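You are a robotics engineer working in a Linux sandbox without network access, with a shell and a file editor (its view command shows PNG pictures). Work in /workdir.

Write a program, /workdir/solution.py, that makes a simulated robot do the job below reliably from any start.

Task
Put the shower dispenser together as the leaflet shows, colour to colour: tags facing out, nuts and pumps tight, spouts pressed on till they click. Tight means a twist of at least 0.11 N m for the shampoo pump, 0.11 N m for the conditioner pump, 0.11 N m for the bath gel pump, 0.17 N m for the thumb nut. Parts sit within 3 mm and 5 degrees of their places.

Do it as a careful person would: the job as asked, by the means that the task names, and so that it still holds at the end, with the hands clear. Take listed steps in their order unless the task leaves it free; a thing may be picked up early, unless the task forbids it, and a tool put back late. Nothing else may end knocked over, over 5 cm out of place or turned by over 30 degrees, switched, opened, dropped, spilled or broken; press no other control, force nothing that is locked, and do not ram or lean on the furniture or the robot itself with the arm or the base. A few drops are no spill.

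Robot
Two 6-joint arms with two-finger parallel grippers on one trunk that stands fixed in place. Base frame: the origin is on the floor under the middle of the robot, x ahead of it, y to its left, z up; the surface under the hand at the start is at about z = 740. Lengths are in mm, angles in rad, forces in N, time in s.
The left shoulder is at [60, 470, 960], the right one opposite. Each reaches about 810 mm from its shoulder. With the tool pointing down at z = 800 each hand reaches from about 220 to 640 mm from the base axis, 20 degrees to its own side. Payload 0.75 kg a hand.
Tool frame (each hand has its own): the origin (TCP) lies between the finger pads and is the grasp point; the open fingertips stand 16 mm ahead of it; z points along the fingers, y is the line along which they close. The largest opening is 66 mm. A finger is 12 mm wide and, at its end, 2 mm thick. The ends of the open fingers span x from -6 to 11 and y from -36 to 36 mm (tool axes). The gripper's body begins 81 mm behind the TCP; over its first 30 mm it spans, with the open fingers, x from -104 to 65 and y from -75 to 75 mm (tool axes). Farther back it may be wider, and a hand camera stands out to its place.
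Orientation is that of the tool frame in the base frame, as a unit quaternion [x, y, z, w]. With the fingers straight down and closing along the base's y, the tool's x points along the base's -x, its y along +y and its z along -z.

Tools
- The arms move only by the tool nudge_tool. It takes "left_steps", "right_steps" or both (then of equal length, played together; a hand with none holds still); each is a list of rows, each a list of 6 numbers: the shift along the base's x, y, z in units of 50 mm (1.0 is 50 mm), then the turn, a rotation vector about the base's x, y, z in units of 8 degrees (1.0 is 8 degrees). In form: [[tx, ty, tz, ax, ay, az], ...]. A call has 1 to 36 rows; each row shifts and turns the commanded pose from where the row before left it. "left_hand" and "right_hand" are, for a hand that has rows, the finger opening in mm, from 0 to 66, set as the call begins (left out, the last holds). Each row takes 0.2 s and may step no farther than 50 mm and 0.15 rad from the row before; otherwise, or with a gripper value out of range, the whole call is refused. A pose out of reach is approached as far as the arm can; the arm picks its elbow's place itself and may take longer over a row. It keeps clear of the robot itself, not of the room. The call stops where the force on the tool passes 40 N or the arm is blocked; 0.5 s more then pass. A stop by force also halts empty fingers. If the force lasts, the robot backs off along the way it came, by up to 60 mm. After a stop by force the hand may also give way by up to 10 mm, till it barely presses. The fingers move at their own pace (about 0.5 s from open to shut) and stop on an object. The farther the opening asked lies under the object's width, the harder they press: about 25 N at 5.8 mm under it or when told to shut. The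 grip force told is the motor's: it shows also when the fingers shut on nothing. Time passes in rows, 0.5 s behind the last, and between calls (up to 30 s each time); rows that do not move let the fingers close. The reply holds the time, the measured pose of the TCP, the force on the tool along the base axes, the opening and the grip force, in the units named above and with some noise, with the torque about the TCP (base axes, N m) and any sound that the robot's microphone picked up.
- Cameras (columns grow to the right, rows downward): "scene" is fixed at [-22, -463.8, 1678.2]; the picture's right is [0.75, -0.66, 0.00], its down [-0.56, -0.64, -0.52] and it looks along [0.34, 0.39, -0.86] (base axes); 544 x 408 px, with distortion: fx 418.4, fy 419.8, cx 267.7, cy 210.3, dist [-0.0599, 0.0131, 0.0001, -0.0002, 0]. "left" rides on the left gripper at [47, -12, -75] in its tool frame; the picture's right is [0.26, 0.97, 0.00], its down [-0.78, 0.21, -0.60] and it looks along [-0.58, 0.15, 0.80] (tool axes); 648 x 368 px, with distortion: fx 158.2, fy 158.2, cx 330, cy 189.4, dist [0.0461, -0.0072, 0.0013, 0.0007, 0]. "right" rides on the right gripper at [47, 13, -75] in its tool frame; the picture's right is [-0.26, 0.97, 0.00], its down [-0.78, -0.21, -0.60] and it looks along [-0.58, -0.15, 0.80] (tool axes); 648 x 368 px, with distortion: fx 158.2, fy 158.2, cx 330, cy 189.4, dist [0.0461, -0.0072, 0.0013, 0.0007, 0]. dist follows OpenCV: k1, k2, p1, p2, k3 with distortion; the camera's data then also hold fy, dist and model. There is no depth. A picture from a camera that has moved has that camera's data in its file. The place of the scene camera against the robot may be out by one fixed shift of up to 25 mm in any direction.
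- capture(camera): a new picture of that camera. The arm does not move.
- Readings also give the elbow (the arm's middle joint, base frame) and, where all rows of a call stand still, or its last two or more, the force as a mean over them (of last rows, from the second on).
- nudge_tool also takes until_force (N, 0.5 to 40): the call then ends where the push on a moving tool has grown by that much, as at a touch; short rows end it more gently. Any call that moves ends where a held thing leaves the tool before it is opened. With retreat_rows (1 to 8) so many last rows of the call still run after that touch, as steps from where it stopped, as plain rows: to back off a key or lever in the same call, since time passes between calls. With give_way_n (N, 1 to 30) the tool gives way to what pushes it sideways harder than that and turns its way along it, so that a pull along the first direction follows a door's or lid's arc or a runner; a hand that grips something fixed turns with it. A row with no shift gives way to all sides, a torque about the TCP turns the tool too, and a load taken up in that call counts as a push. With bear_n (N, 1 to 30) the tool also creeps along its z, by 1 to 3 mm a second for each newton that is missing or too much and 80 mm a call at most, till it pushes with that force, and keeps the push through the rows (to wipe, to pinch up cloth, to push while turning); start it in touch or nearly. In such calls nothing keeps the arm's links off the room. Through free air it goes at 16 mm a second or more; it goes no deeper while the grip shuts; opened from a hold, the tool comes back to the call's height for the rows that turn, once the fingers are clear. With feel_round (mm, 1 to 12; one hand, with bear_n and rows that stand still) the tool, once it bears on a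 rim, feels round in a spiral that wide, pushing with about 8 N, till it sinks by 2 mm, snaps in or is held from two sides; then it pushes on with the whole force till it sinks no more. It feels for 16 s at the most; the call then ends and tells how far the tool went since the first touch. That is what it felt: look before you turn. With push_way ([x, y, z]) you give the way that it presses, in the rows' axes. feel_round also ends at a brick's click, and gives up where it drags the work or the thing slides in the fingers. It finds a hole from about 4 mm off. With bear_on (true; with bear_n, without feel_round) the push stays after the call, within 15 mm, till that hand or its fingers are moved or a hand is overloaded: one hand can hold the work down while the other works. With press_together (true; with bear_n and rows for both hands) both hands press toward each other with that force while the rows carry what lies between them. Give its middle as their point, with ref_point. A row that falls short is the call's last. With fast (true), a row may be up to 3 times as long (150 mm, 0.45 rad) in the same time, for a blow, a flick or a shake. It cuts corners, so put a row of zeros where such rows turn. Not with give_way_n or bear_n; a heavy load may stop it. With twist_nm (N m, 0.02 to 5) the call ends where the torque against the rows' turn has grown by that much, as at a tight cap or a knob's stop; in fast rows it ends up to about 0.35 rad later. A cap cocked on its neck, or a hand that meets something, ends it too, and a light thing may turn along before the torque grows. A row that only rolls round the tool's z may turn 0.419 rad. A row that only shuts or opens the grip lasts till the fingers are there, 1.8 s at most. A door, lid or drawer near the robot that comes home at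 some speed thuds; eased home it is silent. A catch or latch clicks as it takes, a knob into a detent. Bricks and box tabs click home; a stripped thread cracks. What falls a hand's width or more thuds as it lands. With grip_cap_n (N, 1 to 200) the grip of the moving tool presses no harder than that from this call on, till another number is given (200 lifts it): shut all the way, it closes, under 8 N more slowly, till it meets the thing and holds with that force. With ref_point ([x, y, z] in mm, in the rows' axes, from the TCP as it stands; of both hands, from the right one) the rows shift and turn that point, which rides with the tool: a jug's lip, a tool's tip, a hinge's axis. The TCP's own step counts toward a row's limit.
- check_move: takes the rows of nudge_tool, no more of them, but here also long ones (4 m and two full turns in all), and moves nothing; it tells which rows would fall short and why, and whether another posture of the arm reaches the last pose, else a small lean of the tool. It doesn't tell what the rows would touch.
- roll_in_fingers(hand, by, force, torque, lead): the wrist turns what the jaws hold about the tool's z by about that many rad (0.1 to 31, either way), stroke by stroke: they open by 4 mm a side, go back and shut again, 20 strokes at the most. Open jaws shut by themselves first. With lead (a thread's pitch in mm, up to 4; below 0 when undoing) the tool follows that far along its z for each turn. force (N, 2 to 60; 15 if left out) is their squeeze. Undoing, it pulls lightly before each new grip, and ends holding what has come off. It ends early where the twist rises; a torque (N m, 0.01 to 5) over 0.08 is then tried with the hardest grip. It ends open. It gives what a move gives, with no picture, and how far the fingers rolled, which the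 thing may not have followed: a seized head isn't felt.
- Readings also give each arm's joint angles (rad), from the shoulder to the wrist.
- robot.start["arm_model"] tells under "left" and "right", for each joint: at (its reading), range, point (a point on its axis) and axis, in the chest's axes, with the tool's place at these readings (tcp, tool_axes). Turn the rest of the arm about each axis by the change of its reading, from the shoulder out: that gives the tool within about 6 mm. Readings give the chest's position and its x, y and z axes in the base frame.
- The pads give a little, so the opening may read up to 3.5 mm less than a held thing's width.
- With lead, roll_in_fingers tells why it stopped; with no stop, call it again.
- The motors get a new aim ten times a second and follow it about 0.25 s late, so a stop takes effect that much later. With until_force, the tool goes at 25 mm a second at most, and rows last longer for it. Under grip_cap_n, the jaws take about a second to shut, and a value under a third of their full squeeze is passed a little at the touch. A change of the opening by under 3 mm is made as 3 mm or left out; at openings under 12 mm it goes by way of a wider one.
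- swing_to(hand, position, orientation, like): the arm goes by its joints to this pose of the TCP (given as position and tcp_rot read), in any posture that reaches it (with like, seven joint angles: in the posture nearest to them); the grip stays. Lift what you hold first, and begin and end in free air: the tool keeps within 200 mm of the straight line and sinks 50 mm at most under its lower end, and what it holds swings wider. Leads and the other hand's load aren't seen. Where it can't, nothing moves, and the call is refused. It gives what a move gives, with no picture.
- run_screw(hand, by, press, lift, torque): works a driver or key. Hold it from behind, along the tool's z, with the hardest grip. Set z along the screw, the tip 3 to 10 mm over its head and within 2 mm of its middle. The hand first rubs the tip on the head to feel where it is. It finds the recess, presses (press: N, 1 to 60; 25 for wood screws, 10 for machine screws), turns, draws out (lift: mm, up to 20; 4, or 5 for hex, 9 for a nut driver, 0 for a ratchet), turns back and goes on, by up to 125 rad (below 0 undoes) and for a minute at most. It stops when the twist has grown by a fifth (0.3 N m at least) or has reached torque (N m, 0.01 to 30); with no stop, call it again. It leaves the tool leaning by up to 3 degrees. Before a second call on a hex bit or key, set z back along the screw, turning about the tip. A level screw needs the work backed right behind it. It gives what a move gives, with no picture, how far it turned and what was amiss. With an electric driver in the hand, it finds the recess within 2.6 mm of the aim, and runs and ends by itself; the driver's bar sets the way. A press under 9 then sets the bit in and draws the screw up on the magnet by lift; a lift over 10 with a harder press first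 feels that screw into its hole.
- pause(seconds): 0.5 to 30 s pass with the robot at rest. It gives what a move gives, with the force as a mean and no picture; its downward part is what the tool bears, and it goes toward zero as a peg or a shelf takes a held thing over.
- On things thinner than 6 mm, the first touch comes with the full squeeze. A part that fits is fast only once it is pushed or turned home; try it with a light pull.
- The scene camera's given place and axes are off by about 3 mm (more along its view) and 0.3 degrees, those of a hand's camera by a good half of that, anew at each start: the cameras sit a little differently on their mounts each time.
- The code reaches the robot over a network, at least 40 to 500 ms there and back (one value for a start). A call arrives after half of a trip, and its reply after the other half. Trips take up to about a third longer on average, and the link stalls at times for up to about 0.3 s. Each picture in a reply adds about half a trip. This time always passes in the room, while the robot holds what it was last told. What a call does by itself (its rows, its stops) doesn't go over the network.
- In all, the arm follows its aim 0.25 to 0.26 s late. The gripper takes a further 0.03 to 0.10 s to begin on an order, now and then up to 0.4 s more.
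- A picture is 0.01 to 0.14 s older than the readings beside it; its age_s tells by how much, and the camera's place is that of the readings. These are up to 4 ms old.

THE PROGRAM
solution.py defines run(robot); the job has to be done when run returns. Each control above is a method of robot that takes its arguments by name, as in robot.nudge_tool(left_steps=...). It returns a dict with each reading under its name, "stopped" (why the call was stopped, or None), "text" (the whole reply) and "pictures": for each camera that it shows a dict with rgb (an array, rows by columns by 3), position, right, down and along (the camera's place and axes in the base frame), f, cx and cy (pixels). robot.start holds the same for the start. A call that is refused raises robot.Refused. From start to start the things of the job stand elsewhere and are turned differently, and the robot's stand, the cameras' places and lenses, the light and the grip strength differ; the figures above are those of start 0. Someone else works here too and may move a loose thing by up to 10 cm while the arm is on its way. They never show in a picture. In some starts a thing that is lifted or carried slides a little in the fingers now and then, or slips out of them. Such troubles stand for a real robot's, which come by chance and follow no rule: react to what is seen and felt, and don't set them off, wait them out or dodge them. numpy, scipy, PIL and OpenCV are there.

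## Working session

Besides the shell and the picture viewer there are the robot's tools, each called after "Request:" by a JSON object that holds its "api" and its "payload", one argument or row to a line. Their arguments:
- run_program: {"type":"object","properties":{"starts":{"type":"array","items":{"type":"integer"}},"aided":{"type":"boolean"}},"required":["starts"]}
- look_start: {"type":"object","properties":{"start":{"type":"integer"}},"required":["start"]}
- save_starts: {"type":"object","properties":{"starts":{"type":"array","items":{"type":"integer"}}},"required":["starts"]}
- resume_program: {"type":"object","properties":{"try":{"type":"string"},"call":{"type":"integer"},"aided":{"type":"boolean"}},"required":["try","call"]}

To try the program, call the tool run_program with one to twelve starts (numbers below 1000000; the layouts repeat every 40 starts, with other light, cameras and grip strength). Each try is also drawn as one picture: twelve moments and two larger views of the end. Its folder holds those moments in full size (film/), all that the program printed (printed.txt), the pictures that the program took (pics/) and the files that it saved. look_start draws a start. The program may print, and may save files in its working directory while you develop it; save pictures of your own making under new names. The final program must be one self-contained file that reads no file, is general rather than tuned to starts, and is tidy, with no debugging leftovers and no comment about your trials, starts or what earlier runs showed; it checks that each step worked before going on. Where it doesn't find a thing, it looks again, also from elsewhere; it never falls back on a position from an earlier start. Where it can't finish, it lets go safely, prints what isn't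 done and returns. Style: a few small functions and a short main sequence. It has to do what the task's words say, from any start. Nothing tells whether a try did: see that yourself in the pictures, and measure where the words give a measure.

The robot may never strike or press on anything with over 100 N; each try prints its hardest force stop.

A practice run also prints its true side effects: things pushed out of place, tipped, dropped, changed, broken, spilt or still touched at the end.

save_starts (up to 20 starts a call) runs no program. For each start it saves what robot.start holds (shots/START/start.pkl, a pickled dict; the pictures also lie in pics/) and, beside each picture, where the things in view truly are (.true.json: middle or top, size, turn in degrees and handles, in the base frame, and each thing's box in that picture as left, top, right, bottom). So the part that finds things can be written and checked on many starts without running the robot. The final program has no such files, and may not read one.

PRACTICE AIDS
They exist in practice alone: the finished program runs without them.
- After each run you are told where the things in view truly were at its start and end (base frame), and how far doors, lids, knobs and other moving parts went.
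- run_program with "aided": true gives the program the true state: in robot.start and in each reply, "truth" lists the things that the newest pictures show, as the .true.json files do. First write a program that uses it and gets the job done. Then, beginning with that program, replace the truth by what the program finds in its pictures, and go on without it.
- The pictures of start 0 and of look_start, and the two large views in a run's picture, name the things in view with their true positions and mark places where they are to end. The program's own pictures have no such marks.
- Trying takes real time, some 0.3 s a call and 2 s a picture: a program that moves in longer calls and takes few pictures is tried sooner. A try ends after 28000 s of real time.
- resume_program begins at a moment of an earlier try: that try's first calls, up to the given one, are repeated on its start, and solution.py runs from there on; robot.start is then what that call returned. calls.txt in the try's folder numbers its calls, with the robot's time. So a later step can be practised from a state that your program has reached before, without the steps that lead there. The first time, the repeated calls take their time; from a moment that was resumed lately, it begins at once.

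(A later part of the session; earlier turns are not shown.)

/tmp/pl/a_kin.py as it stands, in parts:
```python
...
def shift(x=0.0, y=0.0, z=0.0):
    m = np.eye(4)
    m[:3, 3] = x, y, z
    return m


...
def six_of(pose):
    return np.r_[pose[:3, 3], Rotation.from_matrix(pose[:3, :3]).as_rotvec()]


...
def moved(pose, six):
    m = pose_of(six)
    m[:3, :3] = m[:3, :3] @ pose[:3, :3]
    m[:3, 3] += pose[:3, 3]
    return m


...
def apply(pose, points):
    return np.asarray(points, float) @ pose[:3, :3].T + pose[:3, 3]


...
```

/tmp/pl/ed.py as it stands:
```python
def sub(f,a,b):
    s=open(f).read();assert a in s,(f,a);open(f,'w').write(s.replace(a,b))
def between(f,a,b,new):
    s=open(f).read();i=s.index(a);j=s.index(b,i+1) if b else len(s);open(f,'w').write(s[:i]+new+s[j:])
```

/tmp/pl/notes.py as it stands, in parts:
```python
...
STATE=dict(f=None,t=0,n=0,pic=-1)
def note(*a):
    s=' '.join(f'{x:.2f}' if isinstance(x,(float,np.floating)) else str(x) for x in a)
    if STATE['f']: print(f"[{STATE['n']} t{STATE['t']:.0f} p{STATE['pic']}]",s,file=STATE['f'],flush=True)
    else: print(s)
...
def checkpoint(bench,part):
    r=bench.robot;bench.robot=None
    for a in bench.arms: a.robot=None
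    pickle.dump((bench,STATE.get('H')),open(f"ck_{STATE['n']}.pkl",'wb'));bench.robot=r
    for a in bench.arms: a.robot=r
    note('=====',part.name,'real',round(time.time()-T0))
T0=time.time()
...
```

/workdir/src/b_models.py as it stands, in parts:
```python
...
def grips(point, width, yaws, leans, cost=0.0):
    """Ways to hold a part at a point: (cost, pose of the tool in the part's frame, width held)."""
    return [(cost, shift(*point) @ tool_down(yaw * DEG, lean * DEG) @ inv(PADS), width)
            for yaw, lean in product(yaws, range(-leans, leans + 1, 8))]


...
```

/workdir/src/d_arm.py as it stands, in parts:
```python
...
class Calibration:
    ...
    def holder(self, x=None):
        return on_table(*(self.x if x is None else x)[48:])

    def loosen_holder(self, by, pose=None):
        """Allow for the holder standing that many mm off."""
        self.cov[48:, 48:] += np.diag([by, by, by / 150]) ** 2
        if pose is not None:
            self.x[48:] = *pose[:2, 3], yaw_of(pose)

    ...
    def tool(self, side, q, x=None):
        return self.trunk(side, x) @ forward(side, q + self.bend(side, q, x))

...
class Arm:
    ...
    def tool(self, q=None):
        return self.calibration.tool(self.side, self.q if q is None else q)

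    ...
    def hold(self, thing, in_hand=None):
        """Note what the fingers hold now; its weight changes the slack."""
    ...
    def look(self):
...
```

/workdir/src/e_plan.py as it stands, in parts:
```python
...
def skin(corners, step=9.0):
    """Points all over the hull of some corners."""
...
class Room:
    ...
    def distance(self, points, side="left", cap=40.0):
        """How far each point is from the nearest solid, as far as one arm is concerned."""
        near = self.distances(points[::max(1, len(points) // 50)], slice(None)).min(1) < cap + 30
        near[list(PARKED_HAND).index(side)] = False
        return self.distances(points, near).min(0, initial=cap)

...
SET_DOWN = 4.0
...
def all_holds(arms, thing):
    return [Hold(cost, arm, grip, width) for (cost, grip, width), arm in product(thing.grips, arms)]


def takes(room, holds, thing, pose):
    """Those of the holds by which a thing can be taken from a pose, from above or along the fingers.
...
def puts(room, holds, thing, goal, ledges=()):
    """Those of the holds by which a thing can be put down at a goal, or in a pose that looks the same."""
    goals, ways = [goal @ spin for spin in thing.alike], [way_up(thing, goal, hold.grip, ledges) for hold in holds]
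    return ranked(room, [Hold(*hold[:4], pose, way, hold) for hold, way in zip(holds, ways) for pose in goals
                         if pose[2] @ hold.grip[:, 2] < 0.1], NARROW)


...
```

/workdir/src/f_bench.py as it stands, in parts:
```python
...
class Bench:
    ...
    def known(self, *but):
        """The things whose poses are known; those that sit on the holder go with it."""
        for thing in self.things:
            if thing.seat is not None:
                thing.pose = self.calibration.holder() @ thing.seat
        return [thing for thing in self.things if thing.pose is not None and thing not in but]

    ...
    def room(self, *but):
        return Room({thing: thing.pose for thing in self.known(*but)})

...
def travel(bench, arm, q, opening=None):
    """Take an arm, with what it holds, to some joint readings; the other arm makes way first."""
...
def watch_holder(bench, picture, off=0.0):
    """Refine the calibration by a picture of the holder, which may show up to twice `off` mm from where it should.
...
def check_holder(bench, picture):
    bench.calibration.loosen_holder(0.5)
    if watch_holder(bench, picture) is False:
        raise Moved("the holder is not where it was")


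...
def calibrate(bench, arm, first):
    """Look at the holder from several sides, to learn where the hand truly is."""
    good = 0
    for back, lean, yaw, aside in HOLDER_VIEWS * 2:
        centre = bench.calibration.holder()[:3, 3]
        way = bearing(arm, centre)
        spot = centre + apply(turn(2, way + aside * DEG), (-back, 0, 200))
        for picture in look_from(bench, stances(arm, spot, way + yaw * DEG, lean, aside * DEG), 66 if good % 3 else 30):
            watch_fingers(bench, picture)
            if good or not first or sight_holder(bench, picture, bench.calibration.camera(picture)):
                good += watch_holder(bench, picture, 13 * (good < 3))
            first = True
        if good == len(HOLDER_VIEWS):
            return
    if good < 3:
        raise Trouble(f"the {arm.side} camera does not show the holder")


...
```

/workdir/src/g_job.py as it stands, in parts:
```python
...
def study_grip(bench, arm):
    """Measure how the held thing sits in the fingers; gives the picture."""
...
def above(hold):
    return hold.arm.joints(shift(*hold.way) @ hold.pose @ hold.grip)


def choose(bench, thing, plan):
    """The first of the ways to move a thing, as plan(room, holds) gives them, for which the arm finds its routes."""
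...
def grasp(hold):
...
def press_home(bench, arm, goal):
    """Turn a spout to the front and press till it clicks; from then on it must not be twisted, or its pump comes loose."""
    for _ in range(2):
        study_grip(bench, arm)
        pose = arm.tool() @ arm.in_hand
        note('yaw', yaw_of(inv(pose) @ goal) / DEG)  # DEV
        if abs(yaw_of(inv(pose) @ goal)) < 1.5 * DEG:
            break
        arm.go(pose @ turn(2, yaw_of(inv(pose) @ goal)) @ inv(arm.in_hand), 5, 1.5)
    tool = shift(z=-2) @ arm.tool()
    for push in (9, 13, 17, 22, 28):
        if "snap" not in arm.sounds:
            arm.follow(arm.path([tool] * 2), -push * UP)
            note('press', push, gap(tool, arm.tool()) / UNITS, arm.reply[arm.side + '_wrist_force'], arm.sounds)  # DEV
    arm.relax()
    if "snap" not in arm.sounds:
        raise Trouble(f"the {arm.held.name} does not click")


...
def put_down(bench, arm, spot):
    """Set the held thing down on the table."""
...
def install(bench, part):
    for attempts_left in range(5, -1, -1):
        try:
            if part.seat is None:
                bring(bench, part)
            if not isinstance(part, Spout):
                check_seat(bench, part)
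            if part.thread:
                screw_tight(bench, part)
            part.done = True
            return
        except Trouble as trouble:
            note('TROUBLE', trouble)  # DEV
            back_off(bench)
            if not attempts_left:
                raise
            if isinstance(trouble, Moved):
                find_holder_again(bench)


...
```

View /workdir/view/a.png

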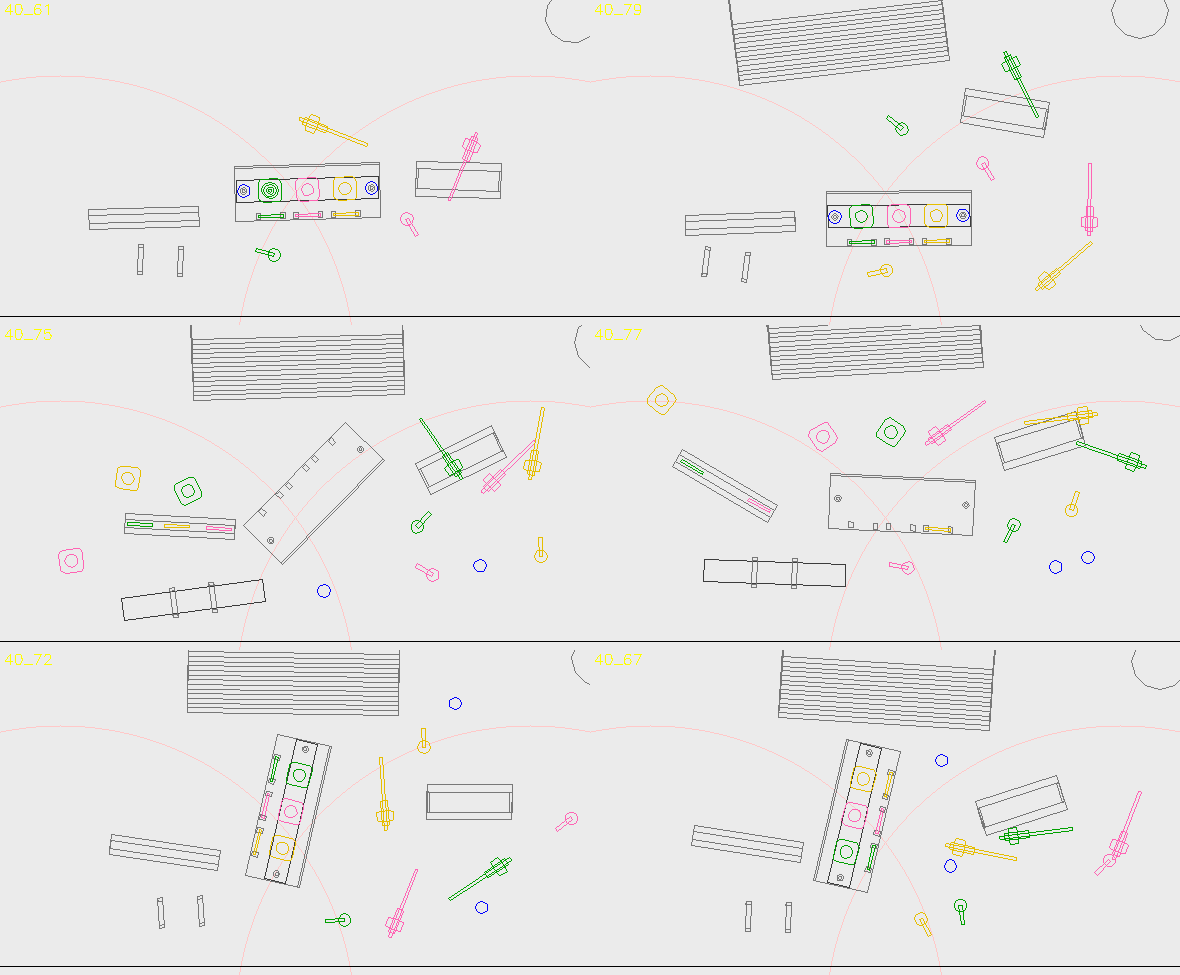

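```bash
cd /workdir/src; export OMP_NUM_THREADS=1 OPENBLAS_NUM_THREADS=1; cat > /tmp/e.py <<'E'
from ed import *
sub('f_bench.py',"good += watch_holder(bench, picture, 13 * (good < 3))","good += bool(watch_holder(bench, picture, 13 * (good < 3)))")
sub('g_job.py',"""            note('TROUBLE', trouble)  # DEV
""","""            note('TROUBLE', trouble)  # DEV
            checkpoint(bench, None)  # DEV
""")
sub('notes.py',"""open(f"ck_{STATE['n']}.pkl",'wb')""","""open(f"{'ck' if part else 'tk'}_{STATE['n']}.pkl",'wb')""")
sub('notes.py',"    note('=====',","    if part: note('=====',")
E
PYTHONPATH=. python3 /tmp/e.py
cat > hook2.py <<'E'
import g_job,os
from g_job import *
def th(bench):
    T=bench.robot.last.get('truth');T=T['things'] if isinstance(T,dict) else (T or [])
    return [(t['centre'],t['yaw'],t['tilt']) for t in T if 'holder' in t['name']]
def assemble(bench):
    checkpoint(bench,bench.holder)
    s=int(os.getcwd().split('start')[-1]);H=bench.holder;k=[47,51,53,55,57,99,65,70,73,80].index(s)
    wall=grips((0,53,62),4,(0,180),48);sock=sum((grips((x,ROW+8,18),4,(90,270),48) for x in(-25,25)),[])
    bench.known();room=bench.room(H)
    for G in ([wall,sock] if k%3 else [sock,wall]):
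        H.grips=G;holds=list(takes(room,all_holds(bench.arms,H),H,H.pose))
        if holds: break
    note('grip','wall' if G is wall else 'sock',len(holds))
    outline=skin(box(-145,145,-55,55,2,8));c=[]
    for d,a,y in product((70,100,130),range(0,360,30),(0,-40,40,-20,20)):
        p=moved(H.pose,[d*np.cos(a*DEG),d*np.sin(a*DEG),SET_DOWN,0,0,y*DEG]);f=room.distance(apply(p,outline)).min()
        if f>10: c.append((p[0,3]-abs(y)-f,p))
    c.sort(key=itemgetter(0))
    put=choose(bench,H,lambda room,holds:(x for _,p in c for x in islice(puts(room,holds,H,p),1)));arm=put.arm;hold=put.then
    travel(bench,arm,above(hold),20);check_holder(bench,arm.look());hold=hold._replace(pose=bench.calibration.holder())
    grasp(hold);t0=arm.tool();note('t',th(bench))
    for z in (5,10,15,20,30):
        arm.go(shift(z=z)@t0,5,0);note('lift',z,gap(t0,arm.tool())/UNITS,arm.reply[arm.side+'_wrist_force'],arm.opening,th(bench))
    H.seat=None;arm.hold(H,inv(hold.grip));H.pose=None;arm.slack_cov[1:5,0,0]+=.01**2
    for _ in range(2): arm.go(shift(*hold.way)@t0,12);note('up',gap(shift(*hold.way)@t0,arm.tool())/UNITS,th(bench))
    study_grip(bench,arm)
    put_down(bench,arm,put.pose);note('put',six_of(put.pose)/UNITS,six_of(H.pose)/UNITS,th(bench))
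    bench.calibration.loosen_holder(8,H.pose);H.seat=np.eye(4);note(watch_holder(bench,arm.look(),8),th(bench))
g_job.assemble=assemble
E
echo '{"hook":"hook2"}' > cfg.json; python3 -c "import hook2"; python3 tr.py 40 72 262 440 | cut -c1-130 | grep -v "seat\|found\|unseen"
```

```text
[267 p56] grasp 24 22.80 33.30 [0.0 1.6 -0.2 -0.2 -0.0 -0.1 ] <-156 272 -127 y58 t0>
[269 p57] in hand thumb nut 0.75 53 [-2.8 -0.1 3.4 0.0 0. 0.0] <-27 414 -86 y5 t1>
[271 p58] in hand thumb nut 0.51 36 [0.2 -0.0 -0.0 0.0 0.0 0.0] <2 2 48 y-48 t1>
[271 p58] hover TRUE [0.9 0.6 3.8] yaw 172 tilt 1 
[278 p58] sink [1.7 -0.2 0.6 0.1 -0.3 -0.0] <-2 -0 11 y-48 t1>
[280 p58] side play 9.84 <-4 -1 11 y-48 t2>
[282 p58] raked 0.70 [-0.2 0.9 -4.6 -0.6 0.6 0.5 ] <-0 -1 6 y-47 t0>
[283 p58] sink [0.0 -0.0 -4.9 -0.0 0.2 0.3] 
[283 p58] TROUBLE the thumb nut does not go in 
[284 p58] chose thumb nut right 2.20 24.30 [603.3 -18.8 873.5 ] 39.98 <1 -2 28 y-48 t1>
[287 p59] in hand thumb nut 0.52 36 [0.8 0.0 0.0 -0.0 0.0 -0.0] <-0 -2 53 y-68 t2>
[287 p59] hover TRUE [1.1 2. 2.5] yaw 172 tilt 2 
[294 p59] sink [0.5 0.2 0.8 0.4 -0.3 -0.1] <-0 0 11 y-68 t2>
[296 p59] side play 0.13 <1 0 6 y-67 t0>
[299 p59] placed TRUE [0.5 0.5 -0.5] yaw 173 tilt 0 
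[300 p60] screw right 42.00 0.79 
[307 p61] stroke 0.79 False 22.80 [-0.1 -2.4 -0.8 0.0 0.3] [0.21, -0.12, 0.0]  <0 -1 6 y-113 t0>
[311 p61] stroke 0.79 False 23.40 [1.0 -2.8 -1.4 -0.0 0.2 ] [0.11, 0.03, 0.0]  <-0 0 6 y-158 t0>
[319 p61] stroke 0.80 False 23.80 [2.2 -5.2 -2.3 -0.0 0.0] [0.25, 0.07, 0.0]  <1 -2 6 y155 t0>
[323 p61] stroke 0.80 False 23.00 [3.3 -6.4 -1.4 -0.0 0.3] [0.3, 0.04, 0.0]  <0 0 6 y106 t0>
[328 p61] stroke 0.80 False 22.80 [4.2 -7.0 -0.5 -0.0 0.1] [0.25, 0.07, 0.0]  <-1 -0 6 y63 t0>
[332 p61] stroke 0.80 False 23.60 [4.3 -7.3 -1.7 -0.1 0.2] [0.09, 0.05, 0.0]  <0 1 6 y17 t0>
[337 p61] stroke 0.80 False 22.80 [5.9 -8.4 -1.1 0. 0.2] [0.22, 0.0, 0.0]  <-0 -0 6 y-33 t0>
[341 p61] stroke 0.81 False 22.60 [6.3 -10.6 -0.9 -0.4 0.1] [0.13, 0.13, 0.0]  <0 1 5 y-76 t0>
[349 p61] stroke 0.81 False 21.80 [7.3 -12.8 -4.6 -0.4 0.4] [0.2, 0.03, 0.1]  <0 -0 5 y-121 t0>
[354 p61] stroke 0.81 False 20.80 [8.6 -13.6 -4.1 -0.0 0.2] [0.3, 0.07, 0.1]  <1 1 5 y-167 t0>
[358 p61] stroke 0.82 False 20.00 [9.1 -15.4 -1.8 -0.5 -0.1] [0.22, -0.09, 0.1]  <0 -0 5 y150 t0>
[361 p61] TROUBLE the thumb nut is not between the fingers <0 -0 5 y166 t0>
[372 p65] TROUBLE the thumb nut does not sit right 
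[405 p80] chose thumb nut right 5.20 24 [601.8 -21.2 873.5 ] 40.00 
[408 p81] locate thumb nut 0.91 73 [0.0 0.8 0.7 0.0 -0.1 0. ] TRUE [-20.6 -34.3 -1.8] yaw -130 tilt 0 
[412 p81] grasp 24 23.20 33.30 [0.0 0.0 0.4 0.0 -0.0 -0.3] 
[414 p82] in hand thumb nut 0.68 47 [0.6 0.1 0.0 -0.0 -0.0 0.0] 
[416 p83] in hand thumb nut 0.26 18 [0.2 0.0 0.0 0.0 -0.0 -0.0] <2 -23 46 y131 t0>
[416 p83] TROUBLE the holder is not where it was 
[419 p84] chose thumb nut right 1.65 24.70 [596.3 -41.8 873.5 ] 39.96 <-81 -16 39 y108 t28>
[421 p85] in hand thumb nut 0.32 23 [0.3 0.0 0.0 0.0 -0.0 -0.0] <-1 0 38 y146 t1>
[421 p85] hover TRUE [0.8 -0.8 -1.1] yaw -134 tilt 1 
[427 p85] sink [0.8 1.1 11.5 0.4 -0.5 0.0] <-0 -2 17 y148 t0>
[428 p85] raked 0.70 [0.0 3.6 11.3 0.3 -0.1 0.5] <2 -4 17 y149 t1>
[429 p85] sink [-1.1 1.2 11.3 0.2 -0.2 0.2] <2 -2 17 y149 t1>
[430 p85] raked 1 [0.5 4.4 11.4 0.1 -0.0 0.2] <1 -5 17 y149 t1>
[431 p85] sink [-0.9 2.1 11.0 0.3 -0.3 0.2] <2 -3 17 y149 t0>
[432 p85] raked 1.30 [2.0 3.9 11.5 0.3 -0.0 0.3] <-0 -5 17 y149 t1>
[433 p85] sink [-0.3 1.1 11.1 0.6 -0.5 0. ] <1 -2 17 y149 t0>
[434 p85] raked 0.70 [0.5 2.9 11.4 0.2 -0.0 0.2] <0 -3 17 y149 t0>
[435 p85] sink [-0.2 0.7 11.2 0.5 -0.4 0.0] <1 -1 17 y148 t0>
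[436 p85] raked 1.70 [2.7 5.1 11.2 0.2 0.1 0.4] <-1 -7 17 y149 t0>
[437 p85] sink [0.5 2.1 11.1 0.6 -0.5 0.1] <0 -3 17 y149 t0>
[437 p85] TROUBLE the thumb nut does not go in 
[438 p85] chose thumb nut right 1.65 24.50 [595.4 -41.6 873.5 ] 39.96 <2 -3 26 y149 t0>
[440 p86] in hand thumb nut 0.35 25 [0.3 0.0 0.0 0.0 -0.0 -0.0] <1 -1 40 y149 t1>
[440 p86] hover TRUE [1.3 -0.9 -1.1] yaw -131 tilt 1 
```

Request:
{"api": "run_program", "payload": {
  "starts": [47,51,53,55,57,99,65,70,73,80],
  "aided": true
}}

```text
start 47: the program ran to its end; ended at 143 s after 67 calls; force stops 0; side effects: dp holder is still touched; dp holder does not stay where it was left; picture: runs/041_start47/film.png
truly, at the start (base frame, mm): dispenser holder middle [393.0, -50.0, 809.0], turned -90.0 degrees; shampoo refill middle [492.0, 239.0, 809.0], turned 2.0 degrees; shampoo tag middle [346.0, 303.0, 762.0], turned -92.0 degrees; conditioner refill middle [583.0, 114.0, 809.0], turned -8.0 degrees; conditioner tag middle [341.0, 147.0, 762.0], turned -92.0 degrees; bath gel refill middle [482.0, 421.0, 809.0], turned -121.0 degrees; bath gel tag middle [343.0, 225.0, 762.0], turned -92.0 degrees; lock plate middle [265.0, 220.0, 755.0], turned -89.0 degrees; shampoo pump middle [486.0, 7.0, 751.0], turned 15.0 degrees; shampoo spout middle [273.0, -321.0, 750.0], turned -21.0 degrees; conditioner pump middle [587.0, -414.0, 751.0], turned 126.0 degrees; conditioner spout middle [246.0, -247.0, 750.0], turned -161.0 degrees; bath gel pump middle [584.0, -165.0, 751.0], turned 3.0 degrees; bath gel spout middle [282.0, -479.0, 750.0], turned -67.0 degrees; thumb nut middle [223.0, -25.0, 746.0], turned -168.0 degrees; thumb nut middle [303.0, -189.0, 746.0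], turned 85.0 degrees
truly, at the end (base frame, mm): dispenser holder middle [394.0, -87.0, 833.0], turned -64.0 degrees; shampoo refill middle [492.0, 239.0, 809.0], turned 2.0 degrees; shampoo tag middle [346.0, 303.0, 762.0], turned -92.0 degrees; conditioner refill middle [583.0, 114.0, 809.0], turned -8.0 degrees; conditioner tag middle [341.0, 147.0, 762.0], turned -92.0 degrees; bath gel refill middle [482.0, 421.0, 809.0], turned -121.0 degrees; bath gel tag middle [343.0, 225.0, 762.0], turned -92.0 degrees; lock plate middle [265.0, 220.0, 755.0], turned -89.0 degrees; shampoo pump middle [486.0, 7.0, 751.0], turned 15.0 degrees; conditioner pump middle [587.0, -414.0, 751.0], turned 126.0 degrees; conditioner spout middle [246.0, -247.0, 750.0], turned -161.0 degrees; bath gel pump middle [584.0, -165.0, 751.0], turned 3.0 degrees; bath gel spout middle [282.0, -479.0, 750.0], turned -67.0 degrees; thumb nut middle [223.0, -25.0, 746.0], turned -168.0 degrees; thumb nut middle [303.0, -189.0, 746.0], turned 85.0 degrees; pump stand middle [500.0, -301.0, 800.0], turned -104.0 degrees
Stopped: the right arm was stopped: stopped in row 7 (right hand): the arm was blocked; the commanded pose is now the measured one. Not done: shampoo tag, conditioner tag, bath gel tag, shampoo refill, conditioner refill, bath gel refill, lock plate, thumb nut, thumb nut, shampoo pump, conditioner pump, bath gel pump, shampoo spout, conditioner spout, bath gel spout
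The right hand is not clear: the right arm was stopped: stopped in row 7 (right hand): the arm was blocked; the commanded pose is now the measured one.

start 51: the program ran to its end; ended at 133 s after 74 calls; force stops 0; side effects: none; picture: runs/041_start51/film.png
truly, at the start (base frame, mm): dispenser holder middle [443.0, 100.0, 809.0], turned -90.0 degrees; shampoo refill middle [558.0, 410.0, 809.0], turned 127.0 degrees; shampoo tag middle [418.0, 477.0, 762.0], turned -91.0 degrees; conditioner refill middle [611.0, 200.0, 809.0], turned 1.0 degrees; conditioner tag middle [414.0, 321.0, 762.0], turned -91.0 degrees; bath gel refill middle [555.0, 310.0, 809.0], turned 138.0 degrees; bath gel tag middle [416.0, 399.0, 762.0], turned -91.0 degrees; lock plate middle [332.0, 361.0, 755.0], turned -96.0 degrees; shampoo pump middle [617.0, 5.0, 751.0], turned 139.0 degrees; shampoo spout middle [286.0, -48.0, 750.0], turned -5.0 degrees; conditioner pump middle [629.0, 130.0, 751.0], turned -17.0 degrees; conditioner spout middle [452.0, -330.0, 750.0], turned -171.0 degrees; bath gel pump middle [358.0, -189.0, 751.0], turned 121.0 degrees; bath gel spout middle [388.0, -316.0, 750.0], turned -49.0 degrees; thumb nut middle [319.0, -264.0, 746.0], turned -130.0 degrees; thumb nut middle [543.0, 11.0, 746.0], turned -31.0 degrees
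truly, at the end (base frame, mm): dispenser holder middle [439.0, 5.0, 812.0], turned -44.0 degrees; shampoo refill middle [558.0, 410.0, 809.0], turned 127.0 degrees; shampoo tag middle [418.0, 477.0, 762.0], turned -91.0 degrees; conditioner refill middle [611.0, 200.0, 809.0], turned 1.0 degrees; conditioner tag middle [414.0, 321.0, 762.0], turned -91.0 degrees; bath gel refill middle [555.0, 310.0, 809.0], turned 138.0 degrees; bath gel tag middle [416.0, 399.0, 762.0], turned -91.0 degrees; lock plate middle [332.0, 361.0, 755.0], turned -96.0 degrees; shampoo pump middle [617.0, 5.0, 751.0], turned 139.0 degrees; shampoo spout middle [286.0, -48.0, 750.0], turned -5.0 degrees; conditioner pump middle [629.0, 130.0, 751.0], turned -17.0 degrees; conditioner spout middle [452.0, -330.0, 750.0], turned -171.0 degrees; bath gel pump middle [358.0, -189.0, 751.0], turned 121.0 degrees; bath gel spout middle [388.0, -316.0, 750.0], turned -49.0 degrees; thumb nut middle [319.0, -264.0, 746.0], turned -130.0 degrees; thumb nut middle [543.0, 11.0, 746.0], turned -31.0 degrees
Stopped: the left arm was stopped: stopped in row 9 (left hand): the arm was blocked; the commanded pose is now the measured one. Not done: shampoo tag, conditioner tag, bath gel tag, shampoo refill, conditioner refill, bath gel refill, lock plate, thumb nut, thumb nut, shampoo pump, conditioner pump, bath gel pump, shampoo spout, conditioner spout, bath gel spout

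start 53: the program ran to its end; ended at 121 s after 65 calls; force stops 1, the hardest at 40 N; side effects: dp holder is still touched; picture: runs/041_start53/film.png
truly, at the start (base frame, mm): dispenser holder middle [517.0, 114.0, 809.0], turned 176.0 degrees; shampoo refill middle [566.0, 486.0, 809.0], turned 110.0 degrees; shampoo tag middle [408.0, 496.0, 762.0], turned -89.0 degrees; conditioner refill middle [506.0, 323.0, 809.0], turned -115.0 degrees; conditioner tag middle [410.0, 340.0, 762.0], turned -89.0 degrees; bath gel refill middle [429.0, 575.0, 809.0], turned 153.0 degrees; bath gel tag middle [409.0, 418.0, 762.0], turned -89.0 degrees; lock plate middle [318.0, 329.0, 755.0], turned -92.0 degrees; shampoo pump middle [621.0, -238.0, 751.0], turned 23.0 degrees; shampoo spout middle [317.0, 54.0, 750.0], turned -165.0 degrees; conditioner pump middle [325.0, -61.0, 751.0], turned -4.0 degrees; conditioner spout middle [436.0, -143.0, 750.0], turned 74.0 degrees; bath gel pump middle [568.0, -64.0, 751.0], turned 17.0 degrees; bath gel spout middle [502.0, -86.0, 750.0], turned -175.0 degrees; thumb nut middle [609.0, -95.0, 746.0], turned -128.0 degrees; thumb nut middle [404.0, -38.0, 746.0], turned -107.0 degrees
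truly, at the end (base frame, mm): dispenser holder middle [491.0, 127.0, 809.0], turned 167.0 degrees; shampoo refill middle [566.0, 486.0, 809.0], turned 110.0 degrees; shampoo tag middle [408.0, 496.0, 762.0], turned -89.0 degrees; conditioner refill middle [506.0, 323.0, 809.0], turned -115.0 degrees; conditioner tag middle [410.0, 340.0, 762.0], turned -89.0 degrees; bath gel refill middle [429.0, 575.0, 809.0], turned 153.0 degrees; bath gel tag middle [409.0, 418.0, 762.0], turned -89.0 degrees; lock plate middle [318.0, 329.0, 755.0], turned -92.0 degrees; shampoo pump middle [621.0, -238.0, 751.0], turned 23.0 degrees; shampoo spout middle [317.0, 54.0, 750.0], turned -165.0 degrees; conditioner pump middle [325.0, -61.0, 751.0], turned -4.0 degrees; conditioner spout middle [436.0, -143.0, 750.0], turned 74.0 degrees; bath gel pump middle [568.0, -64.0, 751.0], turned 17.0 degrees; bath gel spout middle [502.0, -86.0, 750.0], turned -175.0 degrees; thumb nut middle [609.0, -95.0, 746.0], turned -128.0 degrees; thumb nut middle [404.0, -38.0, 746.0], turned -107.0 degrees
Stopped: the left arm was stopped: stopped in row 10 (left hand): the arm was blocked; the commanded pose is now the measured one. Not done: shampoo tag, conditioner tag, bath gel tag, shampoo refill, conditioner refill, bath gel refill, lock plate, thumb nut, thumb nut, shampoo pump, conditioner pump, bath gel pump, shampoo spout, conditioner spout, bath gel spout
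The left hand is not clear: the left arm was stopped: stopped in row 4 (left hand): the force on the tool passed its limit at 40 N (the readings are from after the stop); the commanded pose is now the measured one.

start 55: the program ran to its end; ended at 142 s after 73 calls; force stops 0; side effects: none; picture: runs/041_start55/film.png
truly, at the start (base frame, mm): dispenser holder middle [403.0, 133.0, 809.0], turned -89.0 degrees; shampoo refill middle [531.0, 224.0, 809.0], turned -52.0 degrees; shampoo tag middle [391.0, 538.0, 762.0], turned -78.0 degrees; conditioner refill middle [528.0, 486.0, 809.0], turned -178.0 degrees; conditioner tag middle [424.0, 385.0, 762.0], turned -78.0 degrees; bath gel refill middle [607.0, 506.0, 809.0], turned 39.0 degrees; bath gel tag middle [408.0, 461.0, 762.0], turned -78.0 degrees; lock plate middle [269.0, 316.0, 755.0], turned -86.0 degrees; shampoo pump middle [452.0, -274.0, 753.0], turned -10.0 degrees; shampoo spout middle [287.0, -304.0, 750.0], turned 58.0 degrees; conditioner pump middle [458.0, -123.0, 753.0], turned -119.0 degrees; conditioner spout middle [323.0, -122.0, 750.0], turned 170.0 degrees; bath gel pump middle [565.0, 45.0, 751.0], turned -10.0 degrees; bath gel spout middle [258.0, -77.0, 750.0], turned -13.0 degrees; thumb nut middle [571.0, -219.0, 746.0], turned -80.0 degrees; thumb nut middle [495.0, 7.0, 746.0], turned 75.0 degrees
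truly, at the end (base frame, mm): dispenser holder middle [425.0, 74.0, 809.0], turned -134.0 degrees; shampoo refill middle [584.0, 156.0, 763.0], turned 168.0 degrees; shampoo tag middle [391.0, 538.0, 762.0], turned -78.0 degrees; conditioner refill middle [528.0, 486.0, 809.0], turned -178.0 degrees; conditioner tag middle [424.0, 385.0, 762.0], turned -78.0 degrees; bath gel refill middle [607.0, 506.0, 809.0], turned 39.0 degrees; bath gel tag middle [408.0, 461.0, 762.0], turned -78.0 degrees; lock plate middle [269.0, 316.0, 755.0], turned -86.0 degrees; shampoo pump middle [452.0, -274.0, 753.0], turned -10.0 degrees; shampoo spout middle [287.0, -304.0, 750.0], turned 58.0 degrees; conditioner pump middle [458.0, -123.0, 753.0], turned -119.0 degrees; conditioner spout middle [323.0, -122.0, 750.0], turned 170.0 degrees; bath gel pump middle [565.0, 45.0, 751.0], turned -10.0 degrees; bath gel spout middle [258.0, -77.0, 750.0], turned -13.0 degrees; thumb nut middle [571.0, -219.0, 746.0], turned -80.0 degrees; thumb nut middle [495.0, 7.0, 746.0], turned 75.0 degrees
Stopped: the left arm was stopped: stopped in row 7 (left hand): the arm was blocked; the commanded pose is now the measured one. Not done: shampoo tag, conditioner tag, bath gel tag, shampoo refill, conditioner refill, bath gel refill, lock plate, thumb nut, thumb nut, shampoo pump, conditioner pump, bath gel pump, shampoo spout, conditioner spout, bath gel spout

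start 57: the program ran to its end; ended at 122 s after 71 calls; force stops 0; side effects: dp holder is still touched; picture: runs/041_start57/film.png
truly, at the start (base frame, mm): dispenser holder middle [443.0, -100.0, 809.0], turned -90.0 degrees; shampoo refill middle [515.0, 171.0, 809.0], turned 31.0 degrees; shampoo tag middle [432.0, 331.0, 762.0], turned -90.0 degrees; conditioner refill middle [648.0, 389.0, 809.0], turned -25.0 degrees; conditioner tag middle [433.0, 175.0, 762.0], turned -90.0 degrees; bath gel refill middle [509.0, 260.0, 809.0], turned 139.0 degrees; bath gel tag middle [433.0, 253.0, 762.0], turned -90.0 degrees; lock plate middle [300.0, 132.0, 755.0], turned -92.0 degrees; shampoo pump middle [446.0, -504.0, 751.0], turned 89.0 degrees; shampoo spout middle [331.0, -136.0, 750.0], turned 111.0 degrees; conditioner pump middle [585.0, -50.0, 751.0], turned -38.0 degrees; conditioner spout middle [626.0, -252.0, 750.0], turned -160.0 degrees; bath gel pump middle [499.0, -323.0, 751.0], turned 168.0 degrees; bath gel spout middle [553.0, -160.0, 750.0], turned 98.0 degrees; thumb nut middle [305.0, -440.0, 746.0], turned 143.0 degrees; thumb nut middle [394.0, -331.0, 746.0], turned -39.0 degrees
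truly, at the end (base frame, mm): dispenser holder middle [409.0, -115.0, 809.0], turned -104.0 degrees; shampoo refill middle [515.0, 171.0, 809.0], turned 31.0 degrees; shampoo tag middle [432.0, 331.0, 762.0], turned -90.0 degrees; conditioner refill middle [648.0, 389.0, 809.0], turned -25.0 degrees; conditioner tag middle [433.0, 175.0, 762.0], turned -90.0 degrees; bath gel refill middle [509.0, 260.0, 809.0], turned 139.0 degrees; bath gel tag middle [433.0, 253.0, 762.0], turned -90.0 degrees; lock plate middle [300.0, 132.0, 755.0], turned -92.0 degrees; shampoo pump middle [446.0, -504.0, 751.0], turned 89.0 degrees; shampoo spout middle [328.0, -135.0, 750.0], turned 118.0 degrees; conditioner pump middle [585.0, -50.0, 751.0], turned -38.0 degrees; conditioner spout middle [626.0, -252.0, 750.0], turned -160.0 degrees; bath gel pump middle [499.0, -323.0, 751.0], turned 168.0 degrees; bath gel spout middle [553.0, -160.0, 750.0], turned 98.0 degrees; thumb nut middle [305.0, -440.0, 746.0], turned 143.0 degrees; pump stand middle [538.0, -400.0, 800.0], turned -90.0 degrees
Stopped: the right arm was stopped: stopped in row 4 (right hand): the arm was blocked; the commanded pose is now the measured one. Not done: shampoo tag, conditioner tag, bath gel tag, shampoo refill, conditioner refill, bath gel refill, lock plate, thumb nut, thumb nut, shampoo pump, conditioner pump, bath gel pump, shampoo spout, conditioner spout, bath gel spout
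The right hand is not clear: the right arm was stopped: stopped in row 4 (right hand): the arm was blocked; the commanded pose is now the measured one.

start 99: the program ran to its end; ended at 114 s after 58 calls; force stops 0; side effects: none; picture: runs/041_start99/film.png
truly, at the start (base frame, mm): dispenser holder middle [554.0, 25.0, 809.0], turned -85.0 degrees; shampoo refill middle [605.0, 329.0, 809.0], turned -140.0 degrees; shampoo tag middle [354.0, 369.0, 762.0], turned -93.0 degrees; conditioner refill middle [427.0, 145.0, 809.0], turned 73.0 degrees; conditioner tag middle [347.0, 213.0, 762.0], turned -93.0 degrees; bath gel refill middle [447.0, 225.0, 809.0], turned 21.0 degrees; bath gel tag middle [351.0, 291.0, 762.0], turned -93.0 degrees; lock plate middle [251.0, 206.0, 755.0], turned -82.0 degrees; shampoo pump middle [400.0, 50.0, 751.0], turned 134.0 degrees; shampoo spout middle [276.0, -118.0, 750.0], turned -82.0 degrees; conditioner pump middle [250.0, -308.0, 751.0], turned 141.0 degrees; conditioner spout middle [372.0, -454.0, 750.0], turned -88.0 degrees; bath gel pump middle [322.0, -61.0, 751.0], turned -95.0 degrees; bath gel spout middle [249.0, -210.0, 750.0], turned 54.0 degrees; thumb nut middle [367.0, -276.0, 746.0], turned 104.0 degrees; plate rest middle [251.0, 206.0, 746.0], turned -82.0 degrees
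truly, at the end (base frame, mm): dispenser holder middle [554.0, 25.0, 809.0], turned -85.0 degrees; shampoo refill middle [605.0, 329.0, 809.0], turned -140.0 degrees; shampoo tag middle [354.0, 369.0, 762.0], turned -93.0 degrees; conditioner refill middle [427.0, 145.0, 809.0], turned 73.0 degrees; conditioner tag middle [347.0, 213.0, 762.0], turned -93.0 degrees; bath gel refill middle [447.0, 225.0, 809.0], turned 21.0 degrees; bath gel tag middle [351.0, 291.0, 762.0], turned -93.0 degrees; lock plate middle [251.0, 206.0, 755.0], turned -82.0 degrees; shampoo pump middle [400.0, 50.0, 751.0], turned 134.0 degrees; shampoo spout middle [276.0, -118.0, 750.0], turned -82.0 degrees; conditioner pump middle [250.0, -308.0, 751.0], turned 141.0 degrees; conditioner spout middle [372.0, -454.0, 750.0], turned -88.0 degrees; bath gel pump middle [322.0, -61.0, 751.0], turned -95.0 degrees; bath gel spout middle [249.0, -210.0, 750.0], turned 54.0 degrees; thumb nut middle [367.0, -276.0, 746.0], turned 104.0 degrees; thumb nut middle [453.0, 11.0, 746.0], turned 89.0 degrees
Stopped: no hand can move the holder. Not done: shampoo tag, conditioner tag, bath gel tag, shampoo refill, conditioner refill, bath gel refill, lock plate, thumb nut, thumb nut, shampoo pump, conditioner pump, bath gel pump, shampoo spout, conditioner spout, bath gel spout

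start 65: the program ran to its end; ended at 132 s after 67 calls; force stops 0; side effects: dp holder is still touched; picture: runs/041_start65/film.png
truly, at the start (base frame, mm): dispenser holder middle [526.0, 16.0, 809.0], turned -90.0 degrees; shampoo refill middle [691.0, 137.0, 809.0], turned -81.0 degrees; shampoo tag middle [463.0, 367.0, 762.0], turned -91.0 degrees; conditioner refill middle [558.0, 211.0, 809.0], turned -10.0 degrees; conditioner tag middle [461.0, 211.0, 762.0], turned -91.0 degrees; bath gel refill middle [687.0, 431.0, 809.0], turned -123.0 degrees; bath gel tag middle [462.0, 289.0, 762.0], turned -91.0 degrees; lock plate middle [384.0, 329.0, 755.0], turned -86.0 degrees; shampoo pump middle [666.0, -204.0, 751.0], turned -23.0 degrees; shampoo spout middle [352.0, -130.0, 750.0], turned -72.0 degrees; conditioner pump middle [490.0, -183.0, 751.0], turned 41.0 degrees; conditioner spout middle [473.0, -264.0, 750.0], turned 39.0 degrees; bath gel pump middle [363.0, -223.0, 751.0], turned -24.0 degrees; bath gel spout middle [639.0, -71.0, 750.0], turned -13.0 degrees; thumb nut middle [486.0, -329.0, 746.0], turned -80.0 degrees; thumb nut middle [386.0, 111.0, 746.0], turned -5.0 degrees
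truly, at the end (base frame, mm): dispenser holder middle [453.0, 16.0, 809.0], turned -131.0 degrees; shampoo refill middle [691.0, 137.0, 809.0], turned -81.0 degrees; shampoo tag middle [463.0, 367.0, 762.0], turned -91.0 degrees; conditioner refill middle [558.0, 211.0, 809.0], turned -10.0 degrees; bath gel refill middle [687.0, 431.0, 809.0], turned -123.0 degrees; bath gel tag middle [462.0, 289.0, 762.0], turned -91.0 degrees; lock plate middle [384.0, 329.0, 755.0], turned -86.0 degrees; shampoo pump middle [666.0, -204.0, 751.0], turned -23.0 degrees; shampoo spout middle [352.0, -130.0, 750.0], turned -72.0 degrees; conditioner pump middle [485.0, -188.0, 751.0], turned 51.0 degrees; conditioner spout middle [473.0, -264.0, 750.0], turned 39.0 degrees; bath gel pump middle [363.0, -223.0, 751.0], turned -24.0 degrees; bath gel spout middle [639.0, -71.0, 750.0], turned -13.0 degrees; thumb nut middle [486.0, -329.0, 746.0], turned -80.0 degrees; thumb nut middle [386.0, 111.0, 746.0], turned -5.0 degrees; tag stand middle [462.0, 289.0, 747.0], turned -91.0 degrees
Stopped: the left arm was stopped: stopped in row 8 (left hand): the arm was blocked; the commanded pose is now the measured one. Not done: shampoo tag, conditioner tag, bath gel tag, shampoo refill, conditioner refill, bath gel refill, lock plate, thumb nut, thumb nut, shampoo pump, conditioner pump, bath gel pump, shampoo spout, conditioner spout, bath gel spout
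The left hand is not clear: the left arm was stopped: stopped in row 15 (left hand): the arm was blocked; the commanded pose is now the measured one.

start 70: the program ran to its end; ended at 113 s after 71 calls; force stops 1, the hardest at 40 N; side effects: dp holder is still touched; picture: runs/041_start70/film.png
truly, at the start (base frame, mm): dispenser holder middle [479.0, -25.0, 809.0], turned -124.0 degrees; shampoo refill middle [530.0, 420.0, 809.0], turned 30.0 degrees; shampoo tag middle [416.0, 330.0, 762.0], turned -105.0 degrees; conditioner refill middle [597.0, 330.0, 809.0], turned -174.0 degrees; conditioner tag middle [376.0, 179.0, 762.0], turned -105.0 degrees; bath gel refill middle [494.0, 244.0, 809.0], turned -144.0 degrees; bath gel tag middle [396.0, 255.0, 762.0], turned -105.0 degrees; lock plate middle [250.0, 82.0, 755.0], turned -97.0 degrees; shampoo pump middle [586.0, -401.0, 754.0], turned -96.0 degrees; shampoo spout middle [621.0, -241.0, 750.0], turned 54.0 degrees; conditioner pump middle [331.0, -483.0, 751.0], turned 161.0 degrees; conditioner spout middle [242.0, -215.0, 750.0], turned -57.0 degrees; bath gel pump middle [432.0, -311.0, 751.0], turned -44.0 degrees; bath gel spout middle [289.0, -126.0, 750.0], turned 155.0 degrees; thumb nut middle [353.0, -250.0, 746.0], turned 111.0 degrees; thumb nut middle [437.0, -380.0, 746.0], turned 83.0 degrees
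truly, at the end (base frame, mm): dispenser holder middle [451.0, -23.0, 809.0], turned -136.0 degrees; shampoo refill middle [530.0, 420.0, 809.0], turned 30.0 degrees; shampoo tag middle [416.0, 330.0, 762.0], turned -105.0 degrees; conditioner refill middle [597.0, 330.0, 809.0], turned -174.0 degrees; conditioner tag middle [376.0, 179.0, 762.0], turned -105.0 degrees; bath gel refill middle [494.0, 244.0, 809.0], turned -144.0 degrees; bath gel tag middle [396.0, 255.0, 762.0], turned -105.0 degrees; lock plate middle [250.0, 82.0, 755.0], turned -97.0 degrees; shampoo pump middle [586.0, -401.0, 754.0], turned -96.0 degrees; shampoo spout middle [621.0, -241.0, 750.0], turned 54.0 degrees; conditioner pump middle [331.0, -483.0, 751.0], turned 161.0 degrees; conditioner spout middle [242.0, -215.0, 750.0], turned -57.0 degrees; bath gel pump middle [432.0, -311.0, 751.0], turned -44.0 degrees; bath gel spout middle [289.0, -126.0, 750.0], turned 155.0 degrees; thumb nut middle [353.0, -250.0, 746.0], turned 111.0 degrees; leaflet middle [732.0, 20.0, 873.0], turned -87.0 degrees
Stopped: the right arm was stopped: stopped in row 4 (right hand): the arm was blocked; the commanded pose is now the measured one. Not done: shampoo tag, conditioner tag, bath gel tag, shampoo refill, conditioner refill, bath gel refill, lock plate, thumb nut, thumb nut, shampoo pump, conditioner pump, bath gel pump, shampoo spout, conditioner spout, bath gel spout
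The right hand is not clear: the right arm was stopped: stopped in row 3 (right hand): the force on the tool passed its limit at 40 N (the readings are from after the stop); the commanded pose is now the measured one.

start 73: the program ran to its end; ended at 112 s after 70 calls; force stops 0; side effects: dp holder is still touched; picture: runs/041_start73/film.png
truly, at the start (base frame, mm): dispenser holder middle [445.0, 114.0, 809.0], turned -94.0 degrees; shampoo refill middle [595.0, 220.0, 809.0], turned 11.0 degrees; shampoo tag middle [468.0, 485.0, 762.0], turned -86.0 degrees; conditioner refill middle [578.0, 125.0, 809.0], turned -44.0 degrees; conditioner tag middle [478.0, 329.0, 762.0], turned -86.0 degrees; bath gel refill middle [629.0, 420.0, 809.0], turned 71.0 degrees; bath gel tag middle [473.0, 407.0, 762.0], turned -86.0 degrees; lock plate middle [289.0, 397.0, 755.0], turned -93.0 degrees; shampoo pump middle [615.0, -134.0, 753.0], turned 131.0 degrees; shampoo spout middle [637.0, -254.0, 750.0], turned 120.0 degrees; conditioner pump middle [601.0, 17.0, 751.0], turned -144.0 degrees; conditioner spout middle [383.0, -165.0, 750.0], turned 102.0 degrees; bath gel pump middle [316.0, -315.0, 751.0], turned -116.0 degrees; bath gel spout middle [452.0, -188.0, 750.0], turned -31.0 degrees; thumb nut middle [337.0, 172.0, 746.0], turned 135.0 degrees; thumb nut middle [348.0, -87.0, 746.0], turned 106.0 degrees
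truly, at the end (base frame, mm): dispenser holder middle [406.0, 112.0, 815.0], turned -76.0 degrees; shampoo refill middle [595.0, 220.0, 809.0], turned 11.0 degrees; shampoo tag middle [468.0, 485.0, 762.0], turned -86.0 degrees; conditioner refill middle [578.0, 125.0, 809.0], turned -44.0 degrees; conditioner tag middle [478.0, 329.0, 762.0], turned -86.0 degrees; bath gel refill middle [629.0, 420.0, 809.0], turned 71.0 degrees; bath gel tag middle [473.0, 407.0, 762.0], turned -86.0 degrees; lock plate middle [289.0, 397.0, 755.0], turned -93.0 degrees; shampoo pump middle [615.0, -134.0, 753.0], turned 131.0 degrees; shampoo spout middle [637.0, -254.0, 750.0], turned 120.0 degrees; conditioner pump middle [601.0, 17.0, 751.0], turned -144.0 degrees; conditioner spout middle [383.0, -165.0, 750.0], turned 102.0 degrees; bath gel pump middle [316.0, -315.0, 751.0], turned -116.0 degrees; bath gel spout middle [452.0, -188.0, 750.0], turned -31.0 degrees; thumb nut middle [337.0, 172.0, 747.0], turned 135.0 degrees; thumb nut middle [348.0, -87.0, 746.0], turned 106.0 degrees
Stopped: the left arm was stopped: stopped in row 4 (left hand): the arm was blocked; the commanded pose is now the measured one. Not done: shampoo tag, conditioner tag, bath gel tag, shampoo refill, conditioner refill, bath gel refill, lock plate, thumb nut, thumb nut, shampoo pump, conditioner pump, bath gel pump, shampoo spout, conditioner spout, bath gel spout
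The left hand is not clear: the left arm was stopped: stopped in row 4 (left hand): the arm was blocked; the commanded pose is now the measured one.

start 80: the program ran to its end; ended at 127 s after 68 calls; force stops 0; side effects: dp holder is still touched; picture: runs/041_start80/film.png
truly, at the start (base frame, mm): dispenser holder middle [378.0, -17.0, 809.0], turned -34.0 degrees; shampoo refill middle [510.0, 406.0, 809.0], turned -137.0 degrees; shampoo tag middle [388.0, 427.0, 762.0], turned -95.0 degrees; conditioner refill middle [347.0, 161.0, 809.0], turned 35.0 degrees; conditioner tag middle [375.0, 271.0, 762.0], turned -95.0 degrees; bath gel refill middle [466.0, 233.0, 809.0], turned 118.0 degrees; bath gel tag middle [381.0, 349.0, 762.0], turned -95.0 degrees; lock plate middle [273.0, 373.0, 755.0], turned -77.0 degrees; shampoo pump middle [384.0, -379.0, 751.0], turned 116.0 degrees; shampoo spout middle [250.0, -351.0, 750.0], turned -43.0 degrees; conditioner pump middle [236.0, -197.0, 751.0], turned -76.0 degrees; conditioner spout middle [465.0, -389.0, 750.0], turned 35.0 degrees; bath gel pump middle [548.0, -303.0, 751.0], turned -178.0 degrees; bath gel spout middle [401.0, -186.0, 750.0], turned -105.0 degrees; thumb nut middle [573.0, -294.0, 746.0], turned -131.0 degrees; thumb nut middle [329.0, -294.0, 746.0], turned 82.0 degrees
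truly, at the end (base frame, mm): dispenser holder middle [351.0, -49.0, 811.0], turned -42.0 degrees; shampoo refill middle [510.0, 406.0, 809.0], turned -137.0 degrees; shampoo tag middle [388.0, 427.0, 762.0], turned -95.0 degrees; conditioner refill middle [347.0, 161.0, 809.0], turned 35.0 degrees; conditioner tag middle [375.0, 271.0, 762.0], turned -95.0 degrees; bath gel refill middle [466.0, 233.0, 809.0], turned 118.0 degrees; bath gel tag middle [381.0, 349.0, 762.0], turned -95.0 degrees; lock plate middle [273.0, 373.0, 755.0], turned -77.0 degrees; shampoo pump middle [384.0, -379.0, 751.0], turned 116.0 degrees; conditioner pump middle [236.0, -197.0, 751.0], turned -76.0 degrees; conditioner spout middle [465.0, -389.0, 750.0], turned 35.0 degrees; bath gel pump middle [548.0, -303.0, 751.0], turned -178.0 degrees; bath gel spout middle [394.0, -191.0, 750.0], turned -104.0 degrees; thumb nut middle [573.0, -294.0, 746.0], turned -131.0 degrees; pump stand middle [494.0, -252.0, 800.0], turned -93.0 degrees; leaflet middle [729.0, -65.0, 873.0], turned -95.0 degrees
Stopped: the right arm was stopped: stopped in row 8 (right hand): the arm was blocked; the commanded pose is now the measured one. Not done: shampoo tag, conditioner tag, bath gel tag, shampoo refill, conditioner refill, bath gel refill, lock plate, thumb nut, thumb nut, shampoo pump, conditioner pump, bath gel pump, shampoo spout, conditioner spout, bath gel spout
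The right hand is not clear: the right arm was stopped: stopped in row 5 (right hand): the arm was blocked; the commanded pose is now the measured one.
```

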